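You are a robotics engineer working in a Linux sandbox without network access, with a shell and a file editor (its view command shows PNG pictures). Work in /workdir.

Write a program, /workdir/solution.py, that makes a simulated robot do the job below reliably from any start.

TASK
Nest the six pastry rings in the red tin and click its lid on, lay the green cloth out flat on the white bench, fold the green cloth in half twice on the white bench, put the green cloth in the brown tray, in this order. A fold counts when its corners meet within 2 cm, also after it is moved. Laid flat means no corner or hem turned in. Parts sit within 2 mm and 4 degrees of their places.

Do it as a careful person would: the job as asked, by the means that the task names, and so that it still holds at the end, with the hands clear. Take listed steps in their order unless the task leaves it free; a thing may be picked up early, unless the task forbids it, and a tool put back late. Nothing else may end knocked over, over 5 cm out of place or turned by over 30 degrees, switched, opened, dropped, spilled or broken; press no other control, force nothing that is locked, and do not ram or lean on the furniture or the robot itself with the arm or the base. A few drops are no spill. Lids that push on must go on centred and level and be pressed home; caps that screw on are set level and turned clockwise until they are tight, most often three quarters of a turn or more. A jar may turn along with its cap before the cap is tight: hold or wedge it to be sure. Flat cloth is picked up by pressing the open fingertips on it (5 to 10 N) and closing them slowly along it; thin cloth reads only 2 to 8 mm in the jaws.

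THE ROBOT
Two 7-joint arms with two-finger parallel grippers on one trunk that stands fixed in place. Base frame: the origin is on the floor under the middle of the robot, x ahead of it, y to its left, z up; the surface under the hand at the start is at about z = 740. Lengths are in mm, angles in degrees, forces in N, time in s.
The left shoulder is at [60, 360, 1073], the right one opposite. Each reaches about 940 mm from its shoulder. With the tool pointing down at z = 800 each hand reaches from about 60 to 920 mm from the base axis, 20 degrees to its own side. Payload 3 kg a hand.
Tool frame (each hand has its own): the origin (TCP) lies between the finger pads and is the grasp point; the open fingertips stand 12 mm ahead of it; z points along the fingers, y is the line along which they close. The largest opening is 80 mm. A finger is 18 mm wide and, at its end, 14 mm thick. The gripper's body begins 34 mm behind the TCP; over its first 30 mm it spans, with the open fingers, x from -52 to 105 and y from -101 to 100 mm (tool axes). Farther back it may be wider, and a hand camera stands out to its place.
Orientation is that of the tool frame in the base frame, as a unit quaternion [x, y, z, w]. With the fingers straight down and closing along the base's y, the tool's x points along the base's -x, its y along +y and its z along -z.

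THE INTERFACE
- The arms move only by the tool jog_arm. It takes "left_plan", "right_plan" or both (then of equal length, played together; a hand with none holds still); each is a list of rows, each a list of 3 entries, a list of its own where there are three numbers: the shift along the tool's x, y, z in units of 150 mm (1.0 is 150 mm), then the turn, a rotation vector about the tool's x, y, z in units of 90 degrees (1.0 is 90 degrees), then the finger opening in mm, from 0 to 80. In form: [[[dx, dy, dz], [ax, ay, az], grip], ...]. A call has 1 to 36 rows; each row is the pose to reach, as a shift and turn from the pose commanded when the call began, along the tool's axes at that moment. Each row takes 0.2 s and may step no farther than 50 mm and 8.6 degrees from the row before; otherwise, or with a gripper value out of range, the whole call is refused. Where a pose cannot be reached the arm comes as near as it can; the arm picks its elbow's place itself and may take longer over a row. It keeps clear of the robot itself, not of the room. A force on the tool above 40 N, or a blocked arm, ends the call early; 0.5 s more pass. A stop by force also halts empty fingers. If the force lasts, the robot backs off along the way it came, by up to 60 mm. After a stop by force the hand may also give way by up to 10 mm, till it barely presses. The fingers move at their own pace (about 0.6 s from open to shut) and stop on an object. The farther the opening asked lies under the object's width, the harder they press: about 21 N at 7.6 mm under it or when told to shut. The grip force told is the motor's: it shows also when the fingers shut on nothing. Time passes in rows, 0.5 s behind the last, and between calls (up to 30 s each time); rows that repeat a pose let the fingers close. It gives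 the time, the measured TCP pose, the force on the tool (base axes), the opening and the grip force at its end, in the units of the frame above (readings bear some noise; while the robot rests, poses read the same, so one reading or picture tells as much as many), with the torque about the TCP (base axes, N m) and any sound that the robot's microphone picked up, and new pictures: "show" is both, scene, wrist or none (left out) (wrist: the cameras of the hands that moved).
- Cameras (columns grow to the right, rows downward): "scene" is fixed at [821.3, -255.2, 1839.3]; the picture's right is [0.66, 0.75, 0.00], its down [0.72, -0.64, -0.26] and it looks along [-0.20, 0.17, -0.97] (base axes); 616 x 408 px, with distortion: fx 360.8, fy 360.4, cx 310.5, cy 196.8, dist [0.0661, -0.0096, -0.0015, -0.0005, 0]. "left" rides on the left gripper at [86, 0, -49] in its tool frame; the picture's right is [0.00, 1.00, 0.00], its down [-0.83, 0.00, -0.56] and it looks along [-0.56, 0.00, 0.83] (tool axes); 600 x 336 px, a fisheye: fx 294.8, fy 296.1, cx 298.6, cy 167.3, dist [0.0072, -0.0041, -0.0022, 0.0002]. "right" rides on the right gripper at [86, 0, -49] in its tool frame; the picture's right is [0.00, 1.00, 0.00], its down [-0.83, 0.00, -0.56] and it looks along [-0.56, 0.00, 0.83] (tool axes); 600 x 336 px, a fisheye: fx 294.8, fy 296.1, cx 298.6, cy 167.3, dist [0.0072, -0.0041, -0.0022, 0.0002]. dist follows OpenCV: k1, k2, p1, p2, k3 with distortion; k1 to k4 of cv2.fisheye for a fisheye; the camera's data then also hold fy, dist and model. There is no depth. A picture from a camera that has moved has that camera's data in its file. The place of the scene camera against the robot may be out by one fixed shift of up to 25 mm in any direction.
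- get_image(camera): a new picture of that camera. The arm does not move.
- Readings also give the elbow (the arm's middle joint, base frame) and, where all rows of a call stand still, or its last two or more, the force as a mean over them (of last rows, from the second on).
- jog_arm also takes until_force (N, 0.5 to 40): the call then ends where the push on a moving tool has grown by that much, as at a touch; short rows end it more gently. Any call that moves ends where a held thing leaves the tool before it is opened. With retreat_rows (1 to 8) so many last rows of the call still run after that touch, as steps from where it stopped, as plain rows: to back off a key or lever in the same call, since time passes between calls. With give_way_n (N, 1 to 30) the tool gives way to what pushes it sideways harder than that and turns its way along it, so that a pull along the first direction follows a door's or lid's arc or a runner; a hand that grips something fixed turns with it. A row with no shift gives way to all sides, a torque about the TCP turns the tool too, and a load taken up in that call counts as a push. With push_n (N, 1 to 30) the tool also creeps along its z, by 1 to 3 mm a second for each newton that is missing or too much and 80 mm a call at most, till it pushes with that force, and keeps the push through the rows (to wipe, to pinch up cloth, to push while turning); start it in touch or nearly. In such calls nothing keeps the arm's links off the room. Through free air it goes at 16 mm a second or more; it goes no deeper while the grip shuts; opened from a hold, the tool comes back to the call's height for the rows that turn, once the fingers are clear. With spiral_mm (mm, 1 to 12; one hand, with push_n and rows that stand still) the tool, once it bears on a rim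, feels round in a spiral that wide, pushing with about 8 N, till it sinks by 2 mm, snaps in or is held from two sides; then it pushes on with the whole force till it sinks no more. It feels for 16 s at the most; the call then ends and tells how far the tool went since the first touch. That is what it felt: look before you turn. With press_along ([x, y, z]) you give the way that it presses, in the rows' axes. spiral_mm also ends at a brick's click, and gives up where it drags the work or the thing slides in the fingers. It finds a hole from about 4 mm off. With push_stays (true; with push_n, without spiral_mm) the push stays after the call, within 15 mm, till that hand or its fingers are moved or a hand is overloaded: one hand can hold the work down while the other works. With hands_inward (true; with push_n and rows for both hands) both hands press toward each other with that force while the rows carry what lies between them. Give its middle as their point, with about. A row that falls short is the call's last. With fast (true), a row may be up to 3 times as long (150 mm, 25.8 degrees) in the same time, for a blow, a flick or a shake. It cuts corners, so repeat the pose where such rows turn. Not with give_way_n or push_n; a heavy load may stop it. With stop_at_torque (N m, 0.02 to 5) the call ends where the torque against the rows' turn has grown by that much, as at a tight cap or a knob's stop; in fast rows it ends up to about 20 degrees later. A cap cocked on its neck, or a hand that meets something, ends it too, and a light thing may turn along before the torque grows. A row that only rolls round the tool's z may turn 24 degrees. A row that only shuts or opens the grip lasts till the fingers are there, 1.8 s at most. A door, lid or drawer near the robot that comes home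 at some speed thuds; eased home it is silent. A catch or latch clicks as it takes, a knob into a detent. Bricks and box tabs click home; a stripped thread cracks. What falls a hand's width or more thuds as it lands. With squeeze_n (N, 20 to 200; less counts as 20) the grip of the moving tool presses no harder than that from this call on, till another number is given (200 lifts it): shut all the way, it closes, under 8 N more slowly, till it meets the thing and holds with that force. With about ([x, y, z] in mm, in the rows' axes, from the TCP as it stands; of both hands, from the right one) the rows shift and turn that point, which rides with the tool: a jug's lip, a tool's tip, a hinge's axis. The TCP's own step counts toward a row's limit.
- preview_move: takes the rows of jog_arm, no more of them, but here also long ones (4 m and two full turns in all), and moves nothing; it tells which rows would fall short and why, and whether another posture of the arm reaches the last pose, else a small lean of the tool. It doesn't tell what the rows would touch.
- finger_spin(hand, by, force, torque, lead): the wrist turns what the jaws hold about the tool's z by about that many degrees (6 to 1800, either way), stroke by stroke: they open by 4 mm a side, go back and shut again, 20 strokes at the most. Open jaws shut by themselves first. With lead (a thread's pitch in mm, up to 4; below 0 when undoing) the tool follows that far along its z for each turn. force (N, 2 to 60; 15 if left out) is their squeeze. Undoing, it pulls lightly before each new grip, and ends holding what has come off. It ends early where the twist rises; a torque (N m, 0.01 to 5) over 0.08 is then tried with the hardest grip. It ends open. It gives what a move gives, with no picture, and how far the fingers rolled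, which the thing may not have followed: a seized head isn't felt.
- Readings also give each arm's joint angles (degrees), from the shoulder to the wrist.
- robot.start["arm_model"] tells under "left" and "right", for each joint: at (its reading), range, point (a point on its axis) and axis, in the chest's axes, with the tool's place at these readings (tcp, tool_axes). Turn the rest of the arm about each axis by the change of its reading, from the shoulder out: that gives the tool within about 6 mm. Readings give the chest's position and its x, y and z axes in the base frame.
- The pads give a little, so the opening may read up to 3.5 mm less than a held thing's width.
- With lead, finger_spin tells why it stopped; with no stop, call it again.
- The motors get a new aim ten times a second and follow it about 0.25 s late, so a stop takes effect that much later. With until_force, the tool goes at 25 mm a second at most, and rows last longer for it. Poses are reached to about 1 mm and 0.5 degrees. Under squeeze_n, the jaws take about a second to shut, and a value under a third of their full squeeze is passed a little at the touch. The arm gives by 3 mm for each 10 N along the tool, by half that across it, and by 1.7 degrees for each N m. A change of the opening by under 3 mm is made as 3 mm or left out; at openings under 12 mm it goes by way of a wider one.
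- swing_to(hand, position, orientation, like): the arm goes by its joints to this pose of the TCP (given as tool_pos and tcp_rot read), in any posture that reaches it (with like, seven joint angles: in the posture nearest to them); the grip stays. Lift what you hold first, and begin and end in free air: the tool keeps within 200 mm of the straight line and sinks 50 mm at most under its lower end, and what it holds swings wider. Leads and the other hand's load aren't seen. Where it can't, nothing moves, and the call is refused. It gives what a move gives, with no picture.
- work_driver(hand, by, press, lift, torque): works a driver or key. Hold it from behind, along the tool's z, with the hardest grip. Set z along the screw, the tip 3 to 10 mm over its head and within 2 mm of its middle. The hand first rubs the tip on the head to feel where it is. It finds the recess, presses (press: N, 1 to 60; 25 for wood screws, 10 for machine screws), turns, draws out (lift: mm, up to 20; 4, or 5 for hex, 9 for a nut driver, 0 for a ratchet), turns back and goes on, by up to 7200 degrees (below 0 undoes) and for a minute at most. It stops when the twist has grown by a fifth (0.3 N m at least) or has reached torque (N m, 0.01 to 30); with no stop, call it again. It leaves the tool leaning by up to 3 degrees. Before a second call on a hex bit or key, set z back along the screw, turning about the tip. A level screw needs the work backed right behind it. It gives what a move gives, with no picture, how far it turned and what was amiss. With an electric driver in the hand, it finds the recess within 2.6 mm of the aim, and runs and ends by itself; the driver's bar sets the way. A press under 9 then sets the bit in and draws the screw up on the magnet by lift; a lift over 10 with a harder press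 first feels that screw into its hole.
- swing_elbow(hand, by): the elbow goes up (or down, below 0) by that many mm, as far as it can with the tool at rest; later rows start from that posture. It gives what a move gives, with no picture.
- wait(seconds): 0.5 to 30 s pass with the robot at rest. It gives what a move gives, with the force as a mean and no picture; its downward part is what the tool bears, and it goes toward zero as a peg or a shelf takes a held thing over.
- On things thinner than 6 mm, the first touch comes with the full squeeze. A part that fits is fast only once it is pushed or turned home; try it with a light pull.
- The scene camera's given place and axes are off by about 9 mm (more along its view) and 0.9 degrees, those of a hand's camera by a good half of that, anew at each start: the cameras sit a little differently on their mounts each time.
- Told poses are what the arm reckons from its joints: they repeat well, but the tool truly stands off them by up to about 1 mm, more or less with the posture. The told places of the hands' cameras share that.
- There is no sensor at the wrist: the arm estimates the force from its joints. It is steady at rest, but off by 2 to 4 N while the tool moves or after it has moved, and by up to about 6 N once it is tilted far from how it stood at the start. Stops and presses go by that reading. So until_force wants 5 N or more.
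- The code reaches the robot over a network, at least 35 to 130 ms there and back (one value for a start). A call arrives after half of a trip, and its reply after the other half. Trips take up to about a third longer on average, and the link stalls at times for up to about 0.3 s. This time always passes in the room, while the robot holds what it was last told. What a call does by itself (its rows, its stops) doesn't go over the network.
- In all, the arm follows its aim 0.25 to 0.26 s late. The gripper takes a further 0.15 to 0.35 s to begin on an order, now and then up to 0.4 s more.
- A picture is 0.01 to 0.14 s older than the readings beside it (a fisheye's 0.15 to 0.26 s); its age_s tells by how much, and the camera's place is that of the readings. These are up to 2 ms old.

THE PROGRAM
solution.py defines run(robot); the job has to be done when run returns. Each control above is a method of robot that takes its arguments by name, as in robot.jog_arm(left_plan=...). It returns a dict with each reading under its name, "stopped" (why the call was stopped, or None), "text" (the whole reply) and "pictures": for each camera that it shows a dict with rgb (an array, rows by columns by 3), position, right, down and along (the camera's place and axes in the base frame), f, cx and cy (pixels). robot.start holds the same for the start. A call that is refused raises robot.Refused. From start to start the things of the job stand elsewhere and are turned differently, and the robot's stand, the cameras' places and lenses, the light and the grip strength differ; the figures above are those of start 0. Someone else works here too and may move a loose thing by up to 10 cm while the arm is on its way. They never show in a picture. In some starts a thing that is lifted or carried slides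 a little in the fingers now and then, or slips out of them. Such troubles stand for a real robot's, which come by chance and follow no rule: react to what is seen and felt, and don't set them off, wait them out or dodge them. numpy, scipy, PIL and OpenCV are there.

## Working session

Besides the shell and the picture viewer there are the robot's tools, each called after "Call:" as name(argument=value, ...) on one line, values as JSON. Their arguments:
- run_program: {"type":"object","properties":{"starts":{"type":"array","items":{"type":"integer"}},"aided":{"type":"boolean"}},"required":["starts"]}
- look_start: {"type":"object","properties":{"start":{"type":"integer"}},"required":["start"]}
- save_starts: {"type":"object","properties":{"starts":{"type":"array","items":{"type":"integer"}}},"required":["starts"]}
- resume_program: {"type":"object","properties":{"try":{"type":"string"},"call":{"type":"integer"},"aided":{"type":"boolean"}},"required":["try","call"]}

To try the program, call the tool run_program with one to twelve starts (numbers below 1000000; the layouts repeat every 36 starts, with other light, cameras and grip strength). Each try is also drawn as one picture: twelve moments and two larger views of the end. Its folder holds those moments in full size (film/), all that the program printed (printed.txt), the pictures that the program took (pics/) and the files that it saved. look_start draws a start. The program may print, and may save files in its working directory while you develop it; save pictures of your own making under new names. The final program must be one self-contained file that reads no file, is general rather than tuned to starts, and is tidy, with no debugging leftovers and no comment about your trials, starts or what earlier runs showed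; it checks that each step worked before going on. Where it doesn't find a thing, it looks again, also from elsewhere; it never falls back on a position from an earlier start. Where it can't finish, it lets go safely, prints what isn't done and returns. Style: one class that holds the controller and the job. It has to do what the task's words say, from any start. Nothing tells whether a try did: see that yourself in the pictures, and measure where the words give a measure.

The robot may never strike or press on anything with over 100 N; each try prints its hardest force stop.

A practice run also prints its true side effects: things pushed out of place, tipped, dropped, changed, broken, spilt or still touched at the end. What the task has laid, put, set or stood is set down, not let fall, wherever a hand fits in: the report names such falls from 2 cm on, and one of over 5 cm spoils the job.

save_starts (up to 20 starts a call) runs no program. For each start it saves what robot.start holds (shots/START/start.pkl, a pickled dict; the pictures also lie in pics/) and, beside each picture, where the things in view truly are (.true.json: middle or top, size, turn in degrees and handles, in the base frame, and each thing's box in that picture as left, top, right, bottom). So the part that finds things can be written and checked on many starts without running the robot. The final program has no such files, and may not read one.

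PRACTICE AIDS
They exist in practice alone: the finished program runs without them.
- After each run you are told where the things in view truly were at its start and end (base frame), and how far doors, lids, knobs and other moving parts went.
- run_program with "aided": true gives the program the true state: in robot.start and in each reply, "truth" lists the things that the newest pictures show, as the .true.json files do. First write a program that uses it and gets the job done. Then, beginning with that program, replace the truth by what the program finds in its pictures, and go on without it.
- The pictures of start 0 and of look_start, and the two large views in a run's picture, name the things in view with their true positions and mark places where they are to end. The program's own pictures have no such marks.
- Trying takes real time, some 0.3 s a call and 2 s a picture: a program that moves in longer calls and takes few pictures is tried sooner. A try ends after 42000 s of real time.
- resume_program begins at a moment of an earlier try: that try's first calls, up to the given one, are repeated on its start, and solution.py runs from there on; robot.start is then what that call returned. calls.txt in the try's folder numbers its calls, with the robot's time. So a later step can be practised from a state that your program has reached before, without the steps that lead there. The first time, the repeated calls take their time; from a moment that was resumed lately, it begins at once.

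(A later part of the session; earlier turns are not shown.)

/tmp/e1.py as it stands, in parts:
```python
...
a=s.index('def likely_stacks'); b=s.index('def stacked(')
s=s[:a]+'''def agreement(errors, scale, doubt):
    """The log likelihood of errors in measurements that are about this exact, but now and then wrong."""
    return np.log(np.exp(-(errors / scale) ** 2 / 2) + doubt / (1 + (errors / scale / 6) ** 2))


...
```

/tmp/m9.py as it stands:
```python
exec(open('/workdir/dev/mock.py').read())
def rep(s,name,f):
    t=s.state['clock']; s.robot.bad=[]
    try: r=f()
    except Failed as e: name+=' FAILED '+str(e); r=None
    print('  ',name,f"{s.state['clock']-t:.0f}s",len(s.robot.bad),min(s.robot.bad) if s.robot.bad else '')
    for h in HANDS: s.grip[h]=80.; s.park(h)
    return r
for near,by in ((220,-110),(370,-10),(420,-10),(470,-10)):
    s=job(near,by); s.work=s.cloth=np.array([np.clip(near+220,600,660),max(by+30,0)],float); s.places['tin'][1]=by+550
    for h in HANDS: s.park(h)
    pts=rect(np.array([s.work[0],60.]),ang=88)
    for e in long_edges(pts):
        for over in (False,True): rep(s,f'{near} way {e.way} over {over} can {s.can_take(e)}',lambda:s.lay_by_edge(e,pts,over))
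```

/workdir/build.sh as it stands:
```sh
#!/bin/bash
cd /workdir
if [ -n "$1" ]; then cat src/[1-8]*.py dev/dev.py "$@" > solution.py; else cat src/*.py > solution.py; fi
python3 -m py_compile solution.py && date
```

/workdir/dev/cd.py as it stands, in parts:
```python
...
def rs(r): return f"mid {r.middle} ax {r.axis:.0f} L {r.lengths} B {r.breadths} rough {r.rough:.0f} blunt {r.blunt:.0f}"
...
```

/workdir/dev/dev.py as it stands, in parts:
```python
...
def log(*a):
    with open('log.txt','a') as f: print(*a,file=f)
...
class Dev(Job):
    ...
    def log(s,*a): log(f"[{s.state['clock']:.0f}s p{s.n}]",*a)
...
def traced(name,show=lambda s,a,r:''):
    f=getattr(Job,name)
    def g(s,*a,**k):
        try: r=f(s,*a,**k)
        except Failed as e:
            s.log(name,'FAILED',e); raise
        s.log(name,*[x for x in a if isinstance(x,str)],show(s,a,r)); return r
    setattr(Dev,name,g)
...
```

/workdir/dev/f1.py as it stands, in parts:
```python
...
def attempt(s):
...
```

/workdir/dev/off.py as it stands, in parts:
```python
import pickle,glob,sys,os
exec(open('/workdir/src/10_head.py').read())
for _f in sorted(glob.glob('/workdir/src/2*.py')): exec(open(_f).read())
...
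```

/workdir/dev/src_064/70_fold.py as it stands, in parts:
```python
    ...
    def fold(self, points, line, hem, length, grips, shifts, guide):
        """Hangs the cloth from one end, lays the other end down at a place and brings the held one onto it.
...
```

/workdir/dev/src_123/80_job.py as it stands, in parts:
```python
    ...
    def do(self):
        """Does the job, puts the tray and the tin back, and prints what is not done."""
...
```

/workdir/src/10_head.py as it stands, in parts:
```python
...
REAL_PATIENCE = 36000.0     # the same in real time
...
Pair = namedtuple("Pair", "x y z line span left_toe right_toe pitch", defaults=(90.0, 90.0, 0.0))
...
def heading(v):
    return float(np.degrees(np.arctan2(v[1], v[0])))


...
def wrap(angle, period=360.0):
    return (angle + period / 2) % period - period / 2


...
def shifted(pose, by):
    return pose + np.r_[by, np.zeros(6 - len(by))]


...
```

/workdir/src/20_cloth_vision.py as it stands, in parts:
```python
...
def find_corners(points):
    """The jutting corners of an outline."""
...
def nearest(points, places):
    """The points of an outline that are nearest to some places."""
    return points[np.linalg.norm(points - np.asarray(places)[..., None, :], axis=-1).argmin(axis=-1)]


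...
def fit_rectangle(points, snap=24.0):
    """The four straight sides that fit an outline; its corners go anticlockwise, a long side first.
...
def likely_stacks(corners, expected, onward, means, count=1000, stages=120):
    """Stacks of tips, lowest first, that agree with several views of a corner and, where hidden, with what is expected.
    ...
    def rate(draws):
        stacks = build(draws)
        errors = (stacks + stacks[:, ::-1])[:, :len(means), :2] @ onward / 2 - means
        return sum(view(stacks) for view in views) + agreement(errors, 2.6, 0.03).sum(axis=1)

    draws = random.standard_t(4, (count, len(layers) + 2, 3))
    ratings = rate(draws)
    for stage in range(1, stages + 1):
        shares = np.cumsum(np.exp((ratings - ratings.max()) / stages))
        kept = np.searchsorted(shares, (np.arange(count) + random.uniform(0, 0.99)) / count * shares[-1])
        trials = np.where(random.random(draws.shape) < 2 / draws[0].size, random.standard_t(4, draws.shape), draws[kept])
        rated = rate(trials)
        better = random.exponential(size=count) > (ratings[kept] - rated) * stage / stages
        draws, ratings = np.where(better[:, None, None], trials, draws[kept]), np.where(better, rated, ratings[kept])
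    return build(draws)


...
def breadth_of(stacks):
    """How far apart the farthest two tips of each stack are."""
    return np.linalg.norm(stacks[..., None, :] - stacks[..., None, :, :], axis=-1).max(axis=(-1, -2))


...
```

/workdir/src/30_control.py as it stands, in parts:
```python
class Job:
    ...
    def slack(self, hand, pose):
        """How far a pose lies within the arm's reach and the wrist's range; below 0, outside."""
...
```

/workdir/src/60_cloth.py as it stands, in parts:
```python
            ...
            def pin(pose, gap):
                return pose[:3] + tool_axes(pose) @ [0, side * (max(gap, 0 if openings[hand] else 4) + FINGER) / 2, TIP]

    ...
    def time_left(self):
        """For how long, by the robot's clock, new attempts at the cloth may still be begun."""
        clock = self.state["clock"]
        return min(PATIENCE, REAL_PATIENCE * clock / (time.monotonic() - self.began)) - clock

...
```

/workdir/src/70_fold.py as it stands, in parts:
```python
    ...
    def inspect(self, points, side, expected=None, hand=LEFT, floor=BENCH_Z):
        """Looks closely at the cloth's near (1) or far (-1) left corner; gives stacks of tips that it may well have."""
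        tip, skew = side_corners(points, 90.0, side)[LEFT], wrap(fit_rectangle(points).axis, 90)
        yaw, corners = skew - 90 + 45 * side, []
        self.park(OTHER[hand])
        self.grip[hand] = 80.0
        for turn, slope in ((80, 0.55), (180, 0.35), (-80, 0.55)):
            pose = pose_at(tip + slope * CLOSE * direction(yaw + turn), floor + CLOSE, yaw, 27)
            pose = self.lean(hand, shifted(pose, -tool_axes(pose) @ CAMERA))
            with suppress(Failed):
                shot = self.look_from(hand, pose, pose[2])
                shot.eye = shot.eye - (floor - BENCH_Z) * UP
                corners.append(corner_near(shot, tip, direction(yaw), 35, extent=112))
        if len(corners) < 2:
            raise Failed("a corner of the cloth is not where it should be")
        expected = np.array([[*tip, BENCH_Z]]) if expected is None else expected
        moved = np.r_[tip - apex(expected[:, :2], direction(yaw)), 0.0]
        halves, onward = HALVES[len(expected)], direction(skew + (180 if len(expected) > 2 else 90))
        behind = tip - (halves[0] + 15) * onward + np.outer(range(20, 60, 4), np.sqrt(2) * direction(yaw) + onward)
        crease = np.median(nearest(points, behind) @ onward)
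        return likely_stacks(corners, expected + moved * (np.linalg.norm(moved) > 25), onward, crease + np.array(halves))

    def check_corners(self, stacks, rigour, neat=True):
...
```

```bash
cd /workdir && cat src/40_rings.py
```

```text
    # ------------------------------------------------------------ finding the tin and its rings

    def survey(self, names):
        """Looks over the bench until these things are found; returns the pictures."""
        views = [((420, 280), 380, 0), ((700, 280), 380, 0), ((560, 130), 330, -85),
                 ((560, 420), 330, -85), ((800, 100), 260, 0), ((800, 430), 260, 0),
                 ((330, 100), 260, 0), ((330, 430), 260, 0), ((560, -150), 330, -30)]
        self.park(RIGHT)
        shots, found = [], {name: [] for name in ROUND}
        for xy, height, yaw in views:
            shots.append(self.look_from(LEFT, self.view_pose(LEFT, np.array(xy), height, yaw)))
            for name in {*names, "lid"}:
                found[name] += [fit for fit in detect_round(shots[-1], name)
                                if fit.match > (0.5 if name == "tin" else 0.62)]
            best = {name: best_supported(found[name]) for name in ROUND}
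            if best["lid"] is not None:         # the lid's wall looks like the tin's band
                best["tin"] = best_supported(
                    [fit for fit in found["tin"] if np.linalg.norm(fit.foot - best["lid"].foot) > 45])
            if all(best[name] is not None for name in names) and len(shots) >= 2:
                break
        for name in names:
            if best[name] is None:
                raise Failed(f"the {label(name)} is not found")
            self.places[name] = best[name].foot
        return shots

    def calibrate(self, shots):
        """Finds how the hand cameras sit on their mounts, from views of the rings all round."""
        rings = np.array([self.places[name][:2] for name in RINGS])
        middle = (rings.mean(axis=0) + [560, 280]) / 2
        shots.append(self.look_from(LEFT, self.view_pose(LEFT, middle, 270, self.bearing(LEFT, middle) + 80)))
        near = min(rings[1:], key=lambda xy: np.linalg.norm(xy - [560, 280]))
        for twist in (85, -5, -95, -185):
            shots.append(self.look_from(LEFT, pose_at(near, 824, self.bearing(LEFT, near) + twist), z=824))
        shots.append(self.look_from(LEFT, self.view_pose(LEFT, middle, 270, self.bearing(LEFT, middle) - 175)))
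        self.park(LEFT)
        near = min(rings, key=lambda xy: np.linalg.norm(xy - [480, -50]))
        for twist, xy, height in ((0, (middle + near) / 2, 330), (0, near, 150), (90, near, 150),
                                  (-80, near, 190)):
            shots.append(self.look_from(RIGHT, self.view_pose(RIGHT, xy, height, self.bearing(RIGHT, xy) + twist)))
        self.park(RIGHT)
        mounts, self.places = adjust_mounts(shots, self.places, self.mount)
        self.mount.update(mounts)
        green = sum(map_of(shot, colour_mask(shot, "cloth") * (1 - colour_mask(shot, "teal")) * shot.visible,
                           BENCH_Z + 25) for shot in shots[:2])
        green = cv2.morphologyEx((green > 0.5).astype(np.uint8), cv2.MORPH_OPEN, disc(9))
        self.pile = to_bench(np.argwhere(green[::6, ::6])[:, ::-1] * 6)
        self.near_edge = bench_edge(shots[:2], rings.mean(axis=0), direction(180))[0]
        self.left_edge = bench_edge(shots[:2], rings.mean(axis=0), direction(90))[1]

    def locate(self, shot, name):
        """Updates a thing's place from a close picture; gives how far off it was, or None."""
        known = self.places[name]
        fit = fit_round(shot, name, known)
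        if fit.match < 0.6 or np.linalg.norm(fit.foot - known) > 6:
            rival = {"tin": "lid", "lid": "tin"}.get(name)
            fits = [fit for fit in [fit] + detect_round(shot, name)
                    if fit.match >= 0.6 and np.linalg.norm(fit.foot - known) < 130
                    and (rival is None or np.linalg.norm(fit.foot - self.places[rival]) > 40)]
            if not fits:
                return None
            fit = max(fits, key=lambda fit: fit.match * fit.count)
        self.places[name] = fit.foot - (self.tin_bias * sight(shot, fit.foot) if name == "tin" else 0)
        return float(np.linalg.norm(self.places[name] - known))

    def look_at_tin(self):
        """Two close pictures of the tin from different sides; updates its place."""
        for _ in range(4):
            hand = self.tin_hand()
            self.park(OTHER[hand])
            tin, here = self.places["tin"], self.pose(hand)
            views = [view for tilt in TILTS for twist in range(-180, 91, 15) for view in close_views(
                pose_at(tin, tin[2] + 36, self.bearing(hand, tin) + SIDE[hand] * twist, tilt))
                if self.slack(hand, view) > 5]
            sides = [heading(tin - view[:3] - tool_axes(view) @ CAMERA) for view in views]

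            def effort(pair):
                a, b = (views[i] for i in pair)
                return (abs(a[3] - here[3]) / 2 + abs(a[3] - b[3]) + 4 * (a[4] + b[4])
                        + 5 * max(0, 88 - abs(wrap(sides[pair[0]] - sides[pair[1]]))))

            shots = []
            for index in min(np.ndindex(len(views), len(views)), key=effort):
                near = np.linalg.norm(self.pose(hand)[:2] - tin[:2]) < 130
                shots.append(self.look_from(hand, views[index], z=0 if near else 840))
                off = self.locate(shots[-1], "tin")
                if off is None:
                    self.find_again("tin")
                if off is None or off > 15:
                    break
            else:
                fits = [fit_round(shot, "tin", self.places["tin"]).foot for shot in shots]
                self.places["tin"], bias = cross_bearings(shots, fits)
                self.tin_bias = float(np.clip((self.tin_bias + bias) / 2 if self.tin_bias else bias, -2, 2))
                return shots
        raise Failed("the tin is not where it was seen")

    def notice_moves(self, shot, skip):
        """Notes the other loose things that a picture shows elsewhere; tells whether any is."""
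        moved = False
        for name in set(self.places) - {skip, "tin", *self.nested}:
            fits = [fit for fit in detect_round(shot, name) if fit.match > 0.8 and fit.count > 40]
            if fits and 12 < np.linalg.norm(fits[0].foot - self.places[name]) < 130:
                self.places[name], moved = fits[0].foot, True
        return moved

    # ------------------------------------------------------------ planning grasps

    def obstacles(self, skip):
        """Rows of x, y, radius and top of what stands on the bench."""
        rows = []
        for name, foot in self.places.items():
            if name not in skip and name not in self.nested:
                rows.append([*foot[:2], ROUND[name][1], BENCH_Z + (34 if name == "tin" else 31)])
                if name == "lid":
                    rows.append([*foot[:2], KNOB / 2, BENCH_Z + KNOB_TOP])
        return np.reshape(rows, (-1, 4))

    def clearance(self, pose, opening, skip):
        """The least distance of the hand's parts from the things round about."""
        fingers = [[x, side * (opening / 2 + y), z] for x in (-9, 9) for side in (-1, 1)
                   for y, z in ((0, TIP), (14, TIP), (20, -4), (30, -18))]
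        body = [[x, y, -34] for x in (-52, -20, 20, 60, 105) for y in range(-100, 101, 25)]
        points = pose[:3] + np.array(fingers + body) @ tool_axes(pose).T
        things = np.vstack([self.obstacles(skip),
                            np.c_[self.pile, np.tile([-8, BENCH_Z + 40], (len(self.pile), 1))]])
        level = np.linalg.norm(points[:, None, :2] - things[:, :2], axis=2) - things[:, 2]
        return float(np.maximum(level, 2 * (points[:, None, 2] - things[:, 3])).min(initial=100))

    def best_grasp(self, hand, name, foot, tilt):
        """The cost and pose of the best grasp, with this tilt, of a thing whose foot is there."""
        options = [(np.inf, None)]
        skip = (name, "tin") if foot[2] > BENCH_Z else (name,)
        for twist in range(-180, 91, 15):
            yaw = self.bearing(hand, foot) + SIDE[hand] * twist
            pose = pose_at(foot, foot[2] + hold_height(name) + (tilt / 10 if name in RINGS else 0), yaw, tilt)
            slack = min(self.slack(hand, pose), self.slack(hand, shifted(pose, 60 * UP)),
                        self.slack(hand, self.close_view(hand, pose)))
            room = self.clearance(pose, width(name) + 12, skip) if slack > 0 else 0
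            if room > 2:
                cost = abs(twist) / 30 + tilt / 3 + max(0, 16 - room) + max(0, 25 - slack) / 3
                options.append((cost, pose))
        return min(options, key=lambda option: option[0])

    def close_view(self, hand, grasp):
        """The close view of a grasp's place that is easier to reach."""
        return min(close_views(grasp),
                   key=lambda pose: abs(np.linalg.norm(pose[:2] - self.shoulder[hand][:2]) - 550))

    def seat(self, name):
        return self.places["tin"] + UP * (LID_SEAT if name == "lid" else TIN_FLOOR)

    def plan_transfer(self, name):
        """The hand and grasp for a thing, and where it goes: onto the tin or, failing that, nearer."""
        for target, hands in ((self.seat(name), [self.tin_hand()]), (self.free_spot(name), HANDS)):
            plans = []
            for hand in hands:
                for tilt in TILTS:
                    pick, place = (self.best_grasp(hand, name, foot, tilt) for foot in (self.places[name], target))
                    plans.append(SimpleNamespace(cost=pick[0] + place[0], hand=hand, pick=pick[1],
                                                 place=place[1], final=target[2] > BENCH_Z))
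            plan = min(plans, key=lambda plan: plan.cost)
            if np.isfinite(plan.cost):
                return plan
        raise Failed(f"no hand can grasp the {label(name)}")

    def tin_hand(self):
        """The left hand if it can work at the tin, else the right."""
        able = any(self.best_grasp(LEFT, "lid", self.seat("lid"), tilt)[1] is not None for tilt in TILTS)
        return LEFT if able else RIGHT

    def free_spot(self, name):
        """A place in easy reach of both hands that is as far from the things as can be."""
        things = np.vstack([self.obstacles((name,))[:, :2], self.pile])
        middle = np.mean([foot[:2] for foot in self.places.values()], axis=0)
        spots = [middle + [dx, dy] for dx in range(-100, 101, 20) for dy in range(-160, 121, 20)]

        def merit(xy):
            reaches = [np.linalg.norm(xy - self.shoulder[hand][:2]) for hand in HANDS]
            return (min(np.linalg.norm(things - xy, axis=1).min(), 120) - abs(reaches[0] - 540) / 5
                    - max(0, reaches[1] - 760) / 3)

        return np.r_[max(spots, key=merit), BENCH_Z]

    # ------------------------------------------------------------ moving the rings and the lid

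    def pick_up(self, name):
        """Takes a ring or the lid; gives the plan for it."""
        for _ in range(5):
            plan = self.plan_transfer(name)
            hand, pick = plan.hand, plan.pick
            self.park(OTHER[hand])
            self.grip[hand] = min(width(name) + 12, 80.0)
            shot = self.look_from(hand, self.close_view(hand, pick), z=840)
            off = self.locate(shot, name)
            if off is None:
                self.find_again(name)
            elif not self.notice_moves(shot, name) and off < 8:
                break
        else:
            raise Failed(f"the {label(name)} is not where it was seen")
        pick[:2] = self.places[name][:2]
        self.go(hand, shifted(pick, 45 * UP), shifted(pick, 22 * UP), speed=150)
        self.grasp(hand, name, pick, self.places[name])
        return plan

    def grasp(self, hand, name, pose, foot):
        """Goes down to a pose and grips the thing whose foot is there."""
        if self.go(hand, shifted(pose, -self.off_centre[hand] * tool_axes(pose)[:, 1]), until_force=8):
            self.fingers([hand], 0)
        if self.grip[hand] or abs(self.gap(hand) - width(name) + 0.5) > 3.5:
            self.release(hand)
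            raise Failed(f"the grasp of the {label(name)} missed")
        pose = self.pose(hand)
        self.load[hand] = name
        self.hold = (foot - pose[:3]) @ tool_axes(pose)
        self.hold[1] = self.off_centre[hand]

    def carry(self, hand, goal):
        """Carries the held thing to a pose, no higher than the things on the way call for."""
        name, start = self.load[hand], self.pose(hand)
        route = self.route(hand, start, goal, goal[2])
        track = np.array([a[:2] + (b[:2] - a[:2]) * t for a, b in zip(route, route[1:])
                          for t in np.linspace(0, 1, 25)])
        things = np.vstack([self.obstacles((name,)),
                            np.c_[self.pile, np.tile([0, BENCH_Z + 70], (len(self.pile), 1))]])
        distance = np.linalg.norm(track[:, None] - things[:, :2], axis=2).min(axis=0) - things[:, 2]
        top = things[distance < ROUND[name][1] + 15, 3].max(initial=BENCH_Z + 34)
        z = top + 9 + hold_height(name)
        if start[2] < z - 3:
            self.go(hand, raised(start, z), speed=120, dwell=1)
        if not self.state["stopped"]:
            self.travel(hand, goal, z, speed=170, dwell=3)
        if abs(self.gap(hand) - width(name) + 0.5) > 4 or self.state["stopped"]:
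            raise Failed(f"the {label(name)} slipped")

    def held(self, shot, name):
        """The fit of the thing in the fingers: as it was taken, unless it is clearly seen to have slid."""
        axes = tool_axes(shot.pose)
        foot = shot.pose[:3] + axes @ self.hold
        fit = fit_round(shot, name, foot, reaches=(8, 4, 2))
        slid = max((fit_round(shot, name, foot - UP * sunk, np.eye(3), hinges=[axes[:, 1]], reaches=(14, 6, 2))
                    for sunk in (0, 6)), key=lambda fit: fit.match)
        if fit.match < np.clip(slid.match - 0.12, 0.55, 0.75) or np.linalg.norm(fit.foot - foot) > 3:
            return slid
        aside = (fit.foot - foot) @ axes[:, 1]
        self.off_centre[shot.hand] = self.hold[1] + 0.7 * aside
        fit.foot += (foot + aside * axes[:, 1] - fit.foot) / 2
        return fit

    def aim(self, hand, place):
        """Brings the held thing over the tin; gives the pose at which it would sit in its seat."""
        name = self.load[hand]
        for _ in range(5):
            place[:2] = self.places["tin"][:2]
            self.carry(hand, self.close_view(hand, place))
            shot = self.shoot(hand)
            fit = self.held(shot, name)
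            if fit.match < 0.55 or fit.axis[2] < np.cos(np.radians(4.5)):
                raise Failed(f"the {label(name)} has shifted in the fingers")
            hide_round(shot, name, fit.foot, fit.axis)
            off = self.locate(shot, "tin")
            if off is None:
                raise Failed("the tin is not where it was seen")
            if off < 4:
                return np.r_[self.seat(name) + shot.pose[:3] - fit.foot, shot.pose[3:]]
        raise Failed(f"the {label(name)} could not be brought over the tin")

    def release(self, hand):
        self.fingers([hand], max(self.gap(hand) + (0 if self.grip[hand] else 11), 11))
        self.load[hand] = None
        self.go(hand, shifted(self.pose(hand), 40 * UP), speed=150)

    def set_down(self, hand, pose):
        """Sets the held thing on the bench."""
        name = self.load[hand]
        self.carry(hand, shifted(pose, 45 * UP))
        self.go(hand, shifted(pose, -6 * UP), until_force=6)
        self.places[name] = np.r_[pose[:2], BENCH_Z]
        self.release(hand)

    def lower_into_seat(self, hand, seated):
        """Lowers the held thing from clear above the rings; tells whether it went all the way."""
        lid = self.load[hand] == "lid"
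        above = shifted(seated, (30 if lid else 36) * UP)
        self.go(hand, raised(above, max(above[2], self.pose(hand)[2] - 5)), speed=150)
        self.settle(hand, above)
        if self.go(hand, shifted(seated, (14 if lid else 5) * UP), until_force=6):
            self.settle(hand, shifted(seated, (14 if lid else 5) * UP))
            self.go(hand, shifted(seated, -4 * UP), until_force=6)
        return self.pose(hand)[2] < seated[2] + (7 if lid else 3.5)

    def bring_to_tin(self, name):
        """Picks a thing up and lowers it into its seat; gives the hand, which still holds it."""
        plan = self.pick_up(name)
        if not plan.final:
            self.set_down(plan.hand, plan.place)
            plan = self.pick_up(name)
        if not (plan.final and self.lower_into_seat(plan.hand, self.aim(plan.hand, plan.place))):
            raise Failed(f"the {label(name)} did not go into its seat")
        return plan.hand

    def lying_at(self, name, place):
        """The fit of a ring that lies on its side at a place, seen from above; or None."""
        hand = self.tin_hand()
        shot = self.look_from(hand, self.view_pose(hand, place[:2], 190, self.bearing(hand, place)), z=830)
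        return detect_lying(shot, name, self.places["tin"])

    def offset_in_tin(self, name):
        """How far a ring stands from the middle of the tin, or None if it is not seen to stand there."""
        shots, offsets, matches = self.look_at_tin(), [], []
        for shot in shots:
            tin = fit_round(shot, "tin", self.places["tin"]).foot + TIN_FLOOR * UP
            fit = max((fit_round(shot, name, tin, reaches=reaches)
                       for reaches in ((3, 2), (8, 3, 2), (30, 8, 3, 2))), key=lambda fit: fit.match)
            offsets.append(fit.foot - tin)
            matches.append(fit.match)
        if max(matches) < 0.45 or max(matches) < 0.75 and self.lying_at(name, self.places["tin"]):
            return None
        if min(matches) < 0.45:
            return np.zeros(3)
        offset, bias = cross_bearings(shots, offsets, self.places["tin"])
        return offset if abs(bias) < 4 else None

    def centre_ring(self, name):
        """Shifts the outermost ring to the middle of the tin if need be; tells whether it is seen in the tin."""
        for _ in range(4):
            offset = self.offset_in_tin(name)
            if offset is None or np.linalg.norm(offset) < 0.9:
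                break
            hand, foot = self.tin_hand(), self.seat(name) + offset
            grasp = min((self.best_grasp(hand, name, foot, tilt) for tilt in TILTS), key=lambda option: option[0])[1]
            self.grip[hand] = min(width(name) + 12, 80.0)
            self.travel(hand, shifted(grasp, 22 * UP), z=0)
            self.grasp(hand, name, shifted(grasp, UP), foot)
            pose = self.pose(hand)
            grasp = shifted(pose, (self.seat(name) - pose[:3] - tool_axes(pose) @ self.hold) * [1, 1, 0])
            self.settle(hand, shifted(grasp, 2.5 * UP))
            self.go(hand, shifted(grasp, -3 * UP), until_force=6)
            self.release(hand)
        return offset is not None

    def nest_ring(self, name):
        if name not in self.nested:
            self.release(self.bring_to_tin(name))
            self.nested.append(name)
        if not self.centre_ring(name):
            self.nested.remove(name)
            raise Failed(f"the {label(name)} is not seen in the tin")

    def close_tin(self, name):
        self.snapped = False
        hand = self.bring_to_tin(name)
        for force in (20, 27, 30, 30):
            if not self.snapped:
                self.fingers([hand], *[0] * 8, push_n=force, press_along=(-UP @ tool_axes(self.pose(hand))).tolist())
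        if not self.snapped:
            raise Failed("the lid did not click")
        self.release(hand)
        self.nested.append(name)

    # ------------------------------------------------------------ mishaps with the rings and the lid

    def put_aside(self, hand):
        """Frees a hand: what it holds is set down on a free spot."""
        name = self.load[hand]
        if name is not None and name not in self.nested and self.gap(hand) > width(name) - 5:
            pose = self.pose(hand)
            spot = self.free_spot(name)
            yaw = pose[3] + self.bearing(hand, spot) - self.bearing(hand, pose)
            try:
                self.set_down(hand, pose_at(spot, BENCH_Z + hold_height(name), yaw, *pose[4:]))
            except Failed:
                pass
        if self.load[hand] is not None:
            if name not in self.nested:
                self.places[name] = np.r_[self.pose(hand)[:2], BENCH_Z]
            self.release(hand)

    def find_again(self, name):
        """Finds a thing that was dropped or moved; stands it up if it has fallen on its side."""
        hand = self.tin_hand()
        self.park(OTHER[hand])
        for height, yaw in ((260, 0), (200, -80), (360, 60)):
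            xy = self.places[name][:2]
            shot = self.look_from(hand, self.view_pose(hand, xy, height, self.bearing(hand, xy) + SIDE[hand] * yaw))
            self.notice_moves(shot, name)
            fits = [fit for fit in detect_round(shot, name) if fit.match > 0.65 and (
                name != "tin" or "lid" in self.nested or np.linalg.norm(fit.foot - self.places["lid"]) > 45)]
            lying = detect_lying(shot, name, self.places["tin"]) if name in RINGS else None
            if lying is not None and not (fits and fits[0].match > 0.85):
                return self.stand_up(hand, name, lying.middle)
            if fits:
                self.places[name] = fits[0].foot
                return None
        return self.survey([name])

    def roll_to_middle(self, hand, top):
        """From this pose on top of a ring that lies in the tin, rolls it to where the fingers have room beside it."""
        side = tool_axes(top)[:, 1]
        shift = ((self.places["tin"] - top[:3]) @ side) * side
        self.fingers([hand], 0)
        self.go(hand, shifted(top, 10 * UP - shift / 2), speed=150)
        self.go(hand, shifted(top, -5 * UP - shift / 2), speed=10, until_force=5)
        self.go(hand, shifted(self.pose(hand), 2 * shift), speed=12, dwell=3, push_n=5)
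        self.go(hand, shifted(self.pose(hand), 8 * UP), speed=10)

    def stand_up(self, hand, name, middle):
        """Takes a ring that lies on its side at this place and tips it onto its end."""
        radius, tin = ROUND[name][1], self.places["tin"]
        for _ in range(4):
            fit = self.lying_at(name, middle)
            if fit is None:
                raise Failed(f"the {label(name)} has rolled away")
            middle, bearing = fit.middle, self.bearing(hand, fit.middle)
            yaw, in_tin = bearing + wrap(heading(fit.axis) - bearing, 180), np.linalg.norm((middle - tin)[:2]) < 30
            if not in_tin or abs(cross(fit.axis, tin - middle)) < 1.5:
                break
            self.roll_to_middle(hand, pose_at(middle, middle[2] + radius + TIP, yaw))
        self.places[name] = np.r_[middle[:2], BENCH_Z]
        self.grip[hand] = min(width(name) + (3 if in_tin else 12), 80.0)
        picks = [pose_at(tin, middle[2] + 9, yaw, -12)] if in_tin else [
            pose_at(middle + along * fit.axis, max(middle[2], BENCH_Z + 16), yaw, -12) for along in (0, 6, -6, 12, -12, 17, -17)]
        pick = max(picks, key=lambda pose: min(self.clearance(pose, self.grip[hand], (name,)), 2))
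        self.travel(hand, shifted(pick, (radius + 16) * UP), z=pick[2] + 60, speed=150)
        self.grasp(hand, name, pick, middle)
        spot = self.free_spot(name)
        place = pose_at(spot, BENCH_Z + 18 + radius / 2, self.bearing(hand, spot), 47)
        self.carry(hand, shifted(place, 50 * UP))
        self.go(hand, shifted(place, -8 * UP), until_force=6)
        self.places[name] = spot
        self.release(hand)

    def take_stock(self, name):
        """After a mishap with a thing: sees to the rings in the tin, and finds the thing."""
        if name in RINGS and name not in self.nested and self.offset_in_tin(name) is not None:
            self.nested.append(name)
        if name not in self.nested:
            if self.nested:
                self.centre_ring(self.nested[-1])
            self.find_again(name)

    def fill_tin(self):
        self.calibrate(self.survey(list(ROUND)))
        self.look_at_tin()
        for name in (*RINGS, "lid"):
            for attempt in range(6):
                try:
                    if attempt:
                        self.take_stock(name)
                    (self.close_tin if name == "lid" else self.nest_ring)(name)
                    break
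                except Failed:
                    for hand in HANDS:
                        self.put_aside(hand)
                    if attempt == 5:
                        raise
```

```bash
cd /workdir && python3 - <<'E'
import ast,re
s=open('solution.py').read(); t=ast.parse(s)
names=set()
for n in ast.walk(t):
    if isinstance(n,(ast.FunctionDef,ast.ClassDef)): names.add(n.name)
    if isinstance(n,ast.Attribute) and isinstance(n.ctx,ast.Store): names.add(n.attr)
    if isinstance(n,ast.keyword) and n.arg: names.add(n.arg)
for n in t.body:
    if isinstance(n,ast.Assign):
        for x in ast.walk(n.targets[0]):
            if isinstance(x,ast.Name): names.add(x.id)
    if isinstance(n,(ast.Import,ast.ImportFrom)): names|={a.asname or a.name for a in n.names}
print([n for n in sorted(names) if len(re.findall(r'\b'+n+r'\b',s))<2])
for f in ast.walk(t):
    if isinstance(f,ast.FunctionDef):
        st={x.id for x in ast.walk(f) if isinstance(x,ast.Name) and isinstance(x.ctx,ast.Store)}|{a.arg for a in f.args.args}
        ld={x.id for x in ast.walk(f) if isinstance(x,ast.Name) and isinstance(x.ctx,ast.Load)}
        if st-ld-{'_','self'}: print(f.name,st-ld)
print(max(map(len,s.splitlines())),sum(len(l)>120 for l in s.splitlines()))
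E
```

```text
['__init__', 'borderMode', 'borderValue', 'defaults', 'endpoint', 'iterations', 'orientation', 'press_along', 'rcond', 'weights', 'x_scale']
129 13
```

```bash
cd /workdir && awk 'length>120 {print FILENAME": "$0}' src/*.py; cat > solution.py <<'E'
import time
def run(robot):
    t=time.monotonic(); c=robot.start["clock"]
    r=robot.wait(seconds=3)
    print(time.monotonic()-t, r["clock"]-c)
E
```

```text
src/10_head.py: HALVES = {1: (486.0,), 2: (242.5,), 4: (173.5, 177.0)}      # by the number of layers: from crease to tip, outermost hem first
src/20_cloth_vision.py:         trials = np.where(random.random(draws.shape) < 2 / draws[0].size, random.standard_t(4, draws.shape), draws[kept])
src/40_rings.py:             pose_at(middle + along * fit.axis, max(middle[2], BENCH_Z + 16), yaw, -12) for along in (0, 6, -6, 12, -12, 17, -17)]
src/60_cloth.py:         return Pair(*(left + right) / 2, 90 + wrap(heading(left - right) - 90), np.linalg.norm((left - right)[:2]), *like[5:])
src/60_cloth.py:         """Takes both hands above these poses, checks that the cloth still has this outline, and gives their pictures."""
src/60_cloth.py:         spots = sorted(find_corners(points), key=lambda corner: 4 * corner.flaw - np.linalg.norm(corner.tip - middle))[:3]
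src/60_cloth.py:         """How the cloth is laid by a long edge: where the hands end, which way they go, and how much hangs from them."""
src/70_fold.py:             return max(poses, key=lambda pose: min(6, self.slack(hand, pose), self.slack(hand, shifted(pose, 30 * fold.onward))))
src/70_fold.py:         return likely_stacks(corners, expected + moved * (np.linalg.norm(moved) > 25), onward, crease + np.array(halves))
src/70_fold.py:         """Gives the chance that the corners meet; it has to be the greater, the more time is left for another attempt."""
src/70_fold.py:             places = {hand: xy + ((goals[hand] - xy) @ fold.onward - flaps[hand]) * fold.onward for hand, xy in places.items()}
src/70_fold.py:         """With the right hand, pins the folded cloth near its closed corner and pushes the far crease up against the pin."""
src/70_fold.py:         """Takes the folded cloth at its closed corner, where all layers hang together, and draws it over the tray's rim."""
```

Call:
resume_program(try="123_start190", call=1, aided=true)

```text
start 190: the program ran to its end; ended at 6 s after 1 calls; force stops 0; side effects: none; picture: runs/124_start190/film.png
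truly, at the start (base frame, mm): red tin middle [551.0, 470.0, 750.0], turned -122.0 degrees; purple pastry ring middle [628.0, 270.0, 755.0], turned -3.0 degrees; green pastry ring middle [460.0, 323.0, 755.0], turned -12.0 degrees; yellow pastry ring middle [695.0, 429.0, 755.0], turned -149.0 degrees; orange pastry ring middle [437.0, 407.0, 755.0], turned 13.0 degrees; pink pastry ring middle [432.0, 206.0, 755.0], turned -92.0 degrees; teal pastry ring middle [380.0, 103.0, 755.0], turned -109.0 degrees; red tin lid middle [745.0, 139.0, 764.0], turned 72.0 degrees; green cloth middle [676.0, -127.0, 759.0], its own corners [[654.0, 5.0, 741.0], [734.0, -82.0, 741.0], [723.0, -146.0, 759.0], [554.0, -208.0, 743.0]], 24% lying open; white bench top [710.0, -60.0, 740.0], turned -90.0 degrees; shift tray top [570.0, -460.0, 744.0], turned -90.0 degrees
truly, at the end (base frame, mm): red tin middle [551.0, 470.0, 750.0], turned -122.0 degrees; purple pastry ring middle [628.0, 270.0, 755.0], turned -3.0 degrees; green pastry ring middle [460.0, 323.0, 755.0], turned -12.0 degrees; yellow pastry ring middle [695.0, 429.0, 755.0], turned -149.0 degrees; orange pastry ring middle [437.0, 407.0, 755.0], turned 13.0 degrees; pink pastry ring middle [432.0, 206.0, 755.0], turned -92.0 degrees; teal pastry ring middle [380.0, 103.0, 755.0], turned -109.0 degrees; red tin lid middle [745.0, 139.0, 764.0], turned 72.0 degrees; green cloth middle [676.0, -127.0, 759.0], its own corners [[654.0, 5.0, 741.0], [734.0, -82.0, 741.0], [723.0, -146.0, 759.0], [554.0, -208.0, 743.0]], 24% lying open; white bench top [710.0, -60.0, 740.0], turned -90.0 degrees; shift tray top [570.0, -460.0, 744.0], turned -90.0 degrees; brown tray middle [570.0, -460.0, 755.0], turned -90.0 degrees
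3.2177332310093334 3.6
```

```bash
cd /workdir && grep -h "END real" runs/123_*/log.txt runs/117_*/log.txt | tr '\n' ' '; cat > /tmp/e3.py <<'E'
def rep(f,a,b):
    f='/workdir/src/'+f; s=open(f).read(); assert s.count(a)==1,(f,a,s.count(a)); open(f,'w').write(s.replace(a,b))
rep('10_head.py',"HALVES = {1: (486.0,), 2: (242.5,), 4: (173.5, 177.0)}      # by the number of layers: from crease to tip, outermost hem first\n",
"# For each number of layers, how far the tips of each hem lie from the opposite side, the outer hem first.\nHALVES = {1: (486.0,), 2: (242.5,), 4: (173.5, 177.0)}\n")
rep('20_cloth_vision.py',"        trials = np.where(random.random(draws.shape) < 2 / draws[0].size, random.standard_t(4, draws.shape), draws[kept])\n        rated = rate(trials)\n",
"        redrawn = random.random(draws.shape) < 2 / draws[0].size\n        varied = np.where(redrawn, random.standard_t(4, draws.shape), draws[kept])\n        rated = rate(varied)\n")
rep('20_cloth_vision.py',"None, None], trials, draws[kept])","None, None], varied, draws[kept])")
rep('40_rings.py',"yaw, -12) for along in (0, 6,","yaw, -12)\n            for along in (0, 6,")
C='60_cloth.py'; F='70_fold.py'
rep(C,"        return Pair(*(left + right) / 2, 90 + wrap(heading(left - right) - 90), np.linalg.norm((left - right)[:2]), *like[5:])\n",
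"        line, span = 90 + wrap(heading(left - right) - 90), np.linalg.norm((left - right)[:2])\n        return Pair(*(left + right) / 2, line, span, *like[5:])\n")
rep(C,"checks that the cloth still has this outline, and gives their pictures.","checks that the cloth still has this outline; gives their pictures.")
rep(C,"Takes both hands above these poses, checks","Takes both hands above these poses and checks")
rep(C,"        spots = sorted(find_corners(points), key=","        spots = sorted(find_corners(points),\n                       key=")
rep(C,"where the hands end, which way they go, and how much hangs from them.","where the hands end, which way they go, and how much of it hangs.")
rep(F,"            return max(poses, key=lambda pose: min(6, self.slack(hand, pose), self.slack(hand, shifted(pose, 30 * fold.onward))))\n",
"            return max(poses, key=lambda pose: min(6, self.slack(hand, pose),\n                                                   self.slack(hand, shifted(pose, 30 * fold.onward))))\n")
rep(F,"""        crease = np.median(nearest(points, behind) @ onward)
        return likely_stacks(corners, expected + moved * (np.linalg.norm(moved) > 25), onward, crease + np.array(halves))
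""","""        means = np.median(nearest(points, behind) @ onward) + np.array(halves)
        return likely_stacks(corners, expected + moved * (np.linalg.norm(moved) > 25), onward, means)
""")
rep(F,"Gives the chance that the corners meet; it has to be the greater, the more time is left for another attempt.","Gives the chance that the corners meet; the more time is left to try again, the greater it has to be.")
rep(F,"* fold.onward for hand, xy in places.items()}","* fold.onward\n                      for hand, xy in places.items()}")
rep(F,"With the right hand, pins the folded cloth near its closed corner and pushes the far crease up against the pin.","One right finger pins the folded cloth near its closed corner; the other pushes the crease against it.")
rep(F,"where all layers hang together, and draws it over the tray's rim.","where all layers hang together, and draws it into the tray.")
E
python3 /tmp/e3.py && ./build.sh && awk 'length>120' solution.py; cat > dev/u0.py <<'E'

PATIENCE=2350.; REAL_PATIENCE=12200.
def I(v): return str(np.round(v).astype(int).tolist()).replace(' ','')
traced('inspect',lambda s,a,r:f"MARK {a[1]} est {np.median(breadth_of(r)):.0f} P {np.mean(breadth_of(r)<20):.2f} {I(r.mean(axis=0))}")
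traced('check_corners',lambda s,a,r:f"MARK {r:.2f} left {s.time_left():.0f}")
for _n in ('nest_ring','close_tin','find_again','scoop','draw_in','fold_twice'): traced(_n)
_lf=lies_folded
def lies_folded(p,n):
    r=_lf(p,n); log('   lies_folded',n,r,rs(fit_rectangle(p,snap=0))); return r
def run(robot):
    s=Dev(robot)
    try: s.do()
    except Exception: s.log(traceback.format_exc()); raise
    finally: s.log('END real',int(time.time()-s.t0),int(time.monotonic()-s.began))
E
(timeout 200 python3 /tmp/m8.py "[(370,-60,0,88)]" 2>&1 | tail -3) ; ./build.sh dev/cd.py dev/u0.py; sed -e '1s/.*/m=open("\/workdir\/dev\/mock.py").read()/' -e '2s/$/; globals()["mapimg"]=lambda *a:None; Dev.last=None/' /tmp/m8.py > /tmp/m9.py; rm -f /tmp/log.txt; timeout 200 python3 /tmp/m9.py "[(270,40,0,90)]" 2>&1 | tail -3; grep -v "^   " /tmp/log.txt | cut -c1-140 | tail -12
```

```text
[1497s p145] END real 7375 [1393s p144] END real 6410 [1514s p127] END real 7794 [1211s p124] END real 6078 [1463s p129] END real 8164 [1466s p139] END real 7909 [1539s p103] END real 8655 [1388s p166] END real 6824 [1463s p96] END real 7908 [1625s p156] END real 8616 [1474s p126] END real 8004 [1456s p151] END real 7379 [1098s p126] END real 3490 [1202s p114] END real 4089 [1274s p115] END real 4310 [1238s p124] END real 3879 [1208s p111] END real 4127 [1668s p127] END real 5493 [962s p120] END real 2670 [1261s p119] END real 4287 [1215s p102] END real 4137 [1194s p126] END real 3325 [1457s p144] END real 4618 [1227s p80] END real 4519    view right [ 622. -290.  811.  -47.   27.   -0.] 112 818
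  chance 0.987 [ 639. -188.  741.  636. -186.  743.  635. -186.  744.  636. -184.  747.]
 time 221.79999999999995 bad 0 []
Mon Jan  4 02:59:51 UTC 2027
   view right [ 636. -293.  811.  -45.   27.   -0.] 117 818
  chance 0.984 [ 648. -191.  741.  646. -189.  743.  645. -189.  744.  645. -188.  747.]
 time 227.99999999999991 bad 0 []
[267s p0] draw_in 
[268s p0]   ! 
[269s p0]   ! 
[271s p0]   ! 
[274s p0]   ! 
[274s p0] cloth_outline area 43 (645,-434 a87 b4) (818,-432 a94 b2) (818,-187 a94 b1) (645,-187 a90 b3)
[274s p0] stow 
[277s p0]   ! 
[279s p0]   ! 
[280s p0]   ! 
[280s p0] inspect right MARK 1 est 9 P 0.98 [[648,-191,741],[646,-189,743],[645,-189,744],[645,-188,747]]
[280s p0] check_corners MARK 0.98 left 2070
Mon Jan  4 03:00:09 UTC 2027
```

```bash
cd /workdir && sed -i 's/^PATIENCE=2350.; REAL_PATIENCE=12200./REAL_PATIENCE=12600.\n_j0=Dev.jog\ndef jog(s,plans,**o):\n    if time.time()-s.t0>16000: raise RuntimeError("out of real time")\n    _j0(s,plans,**o)\nDev.jog=jog/' dev/u0.py && ./build.sh && cp solution.py dev/final_125.py && rm -rf dev/src_125 && cp -r src dev/src_125 && ./build.sh dev/cd.py dev/u0.py && timeout 200 python3 /tmp/m9.py "[(320,-10,0,90)]" 2>&1 | tail -1; grep -n "truth\|s\.T\b" src/*.py | head
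```

```text
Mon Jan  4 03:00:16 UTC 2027
 time 222.19999999999993 bad 0 []
src/10_head.py:158:    local = (np.asarray(points, float) - shot.eye) @ shot.axes.T
src/20_cloth_vision.py:334:        inside = (seen - corner.places[0, 0]) @ corner.hems.T
src/30_control.py:86:                 (Rotation.from_matrix(axes.T @ tool_axes(pose)).as_rotvec(degrees=True) / 90).tolist(),
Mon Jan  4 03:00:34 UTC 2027
```

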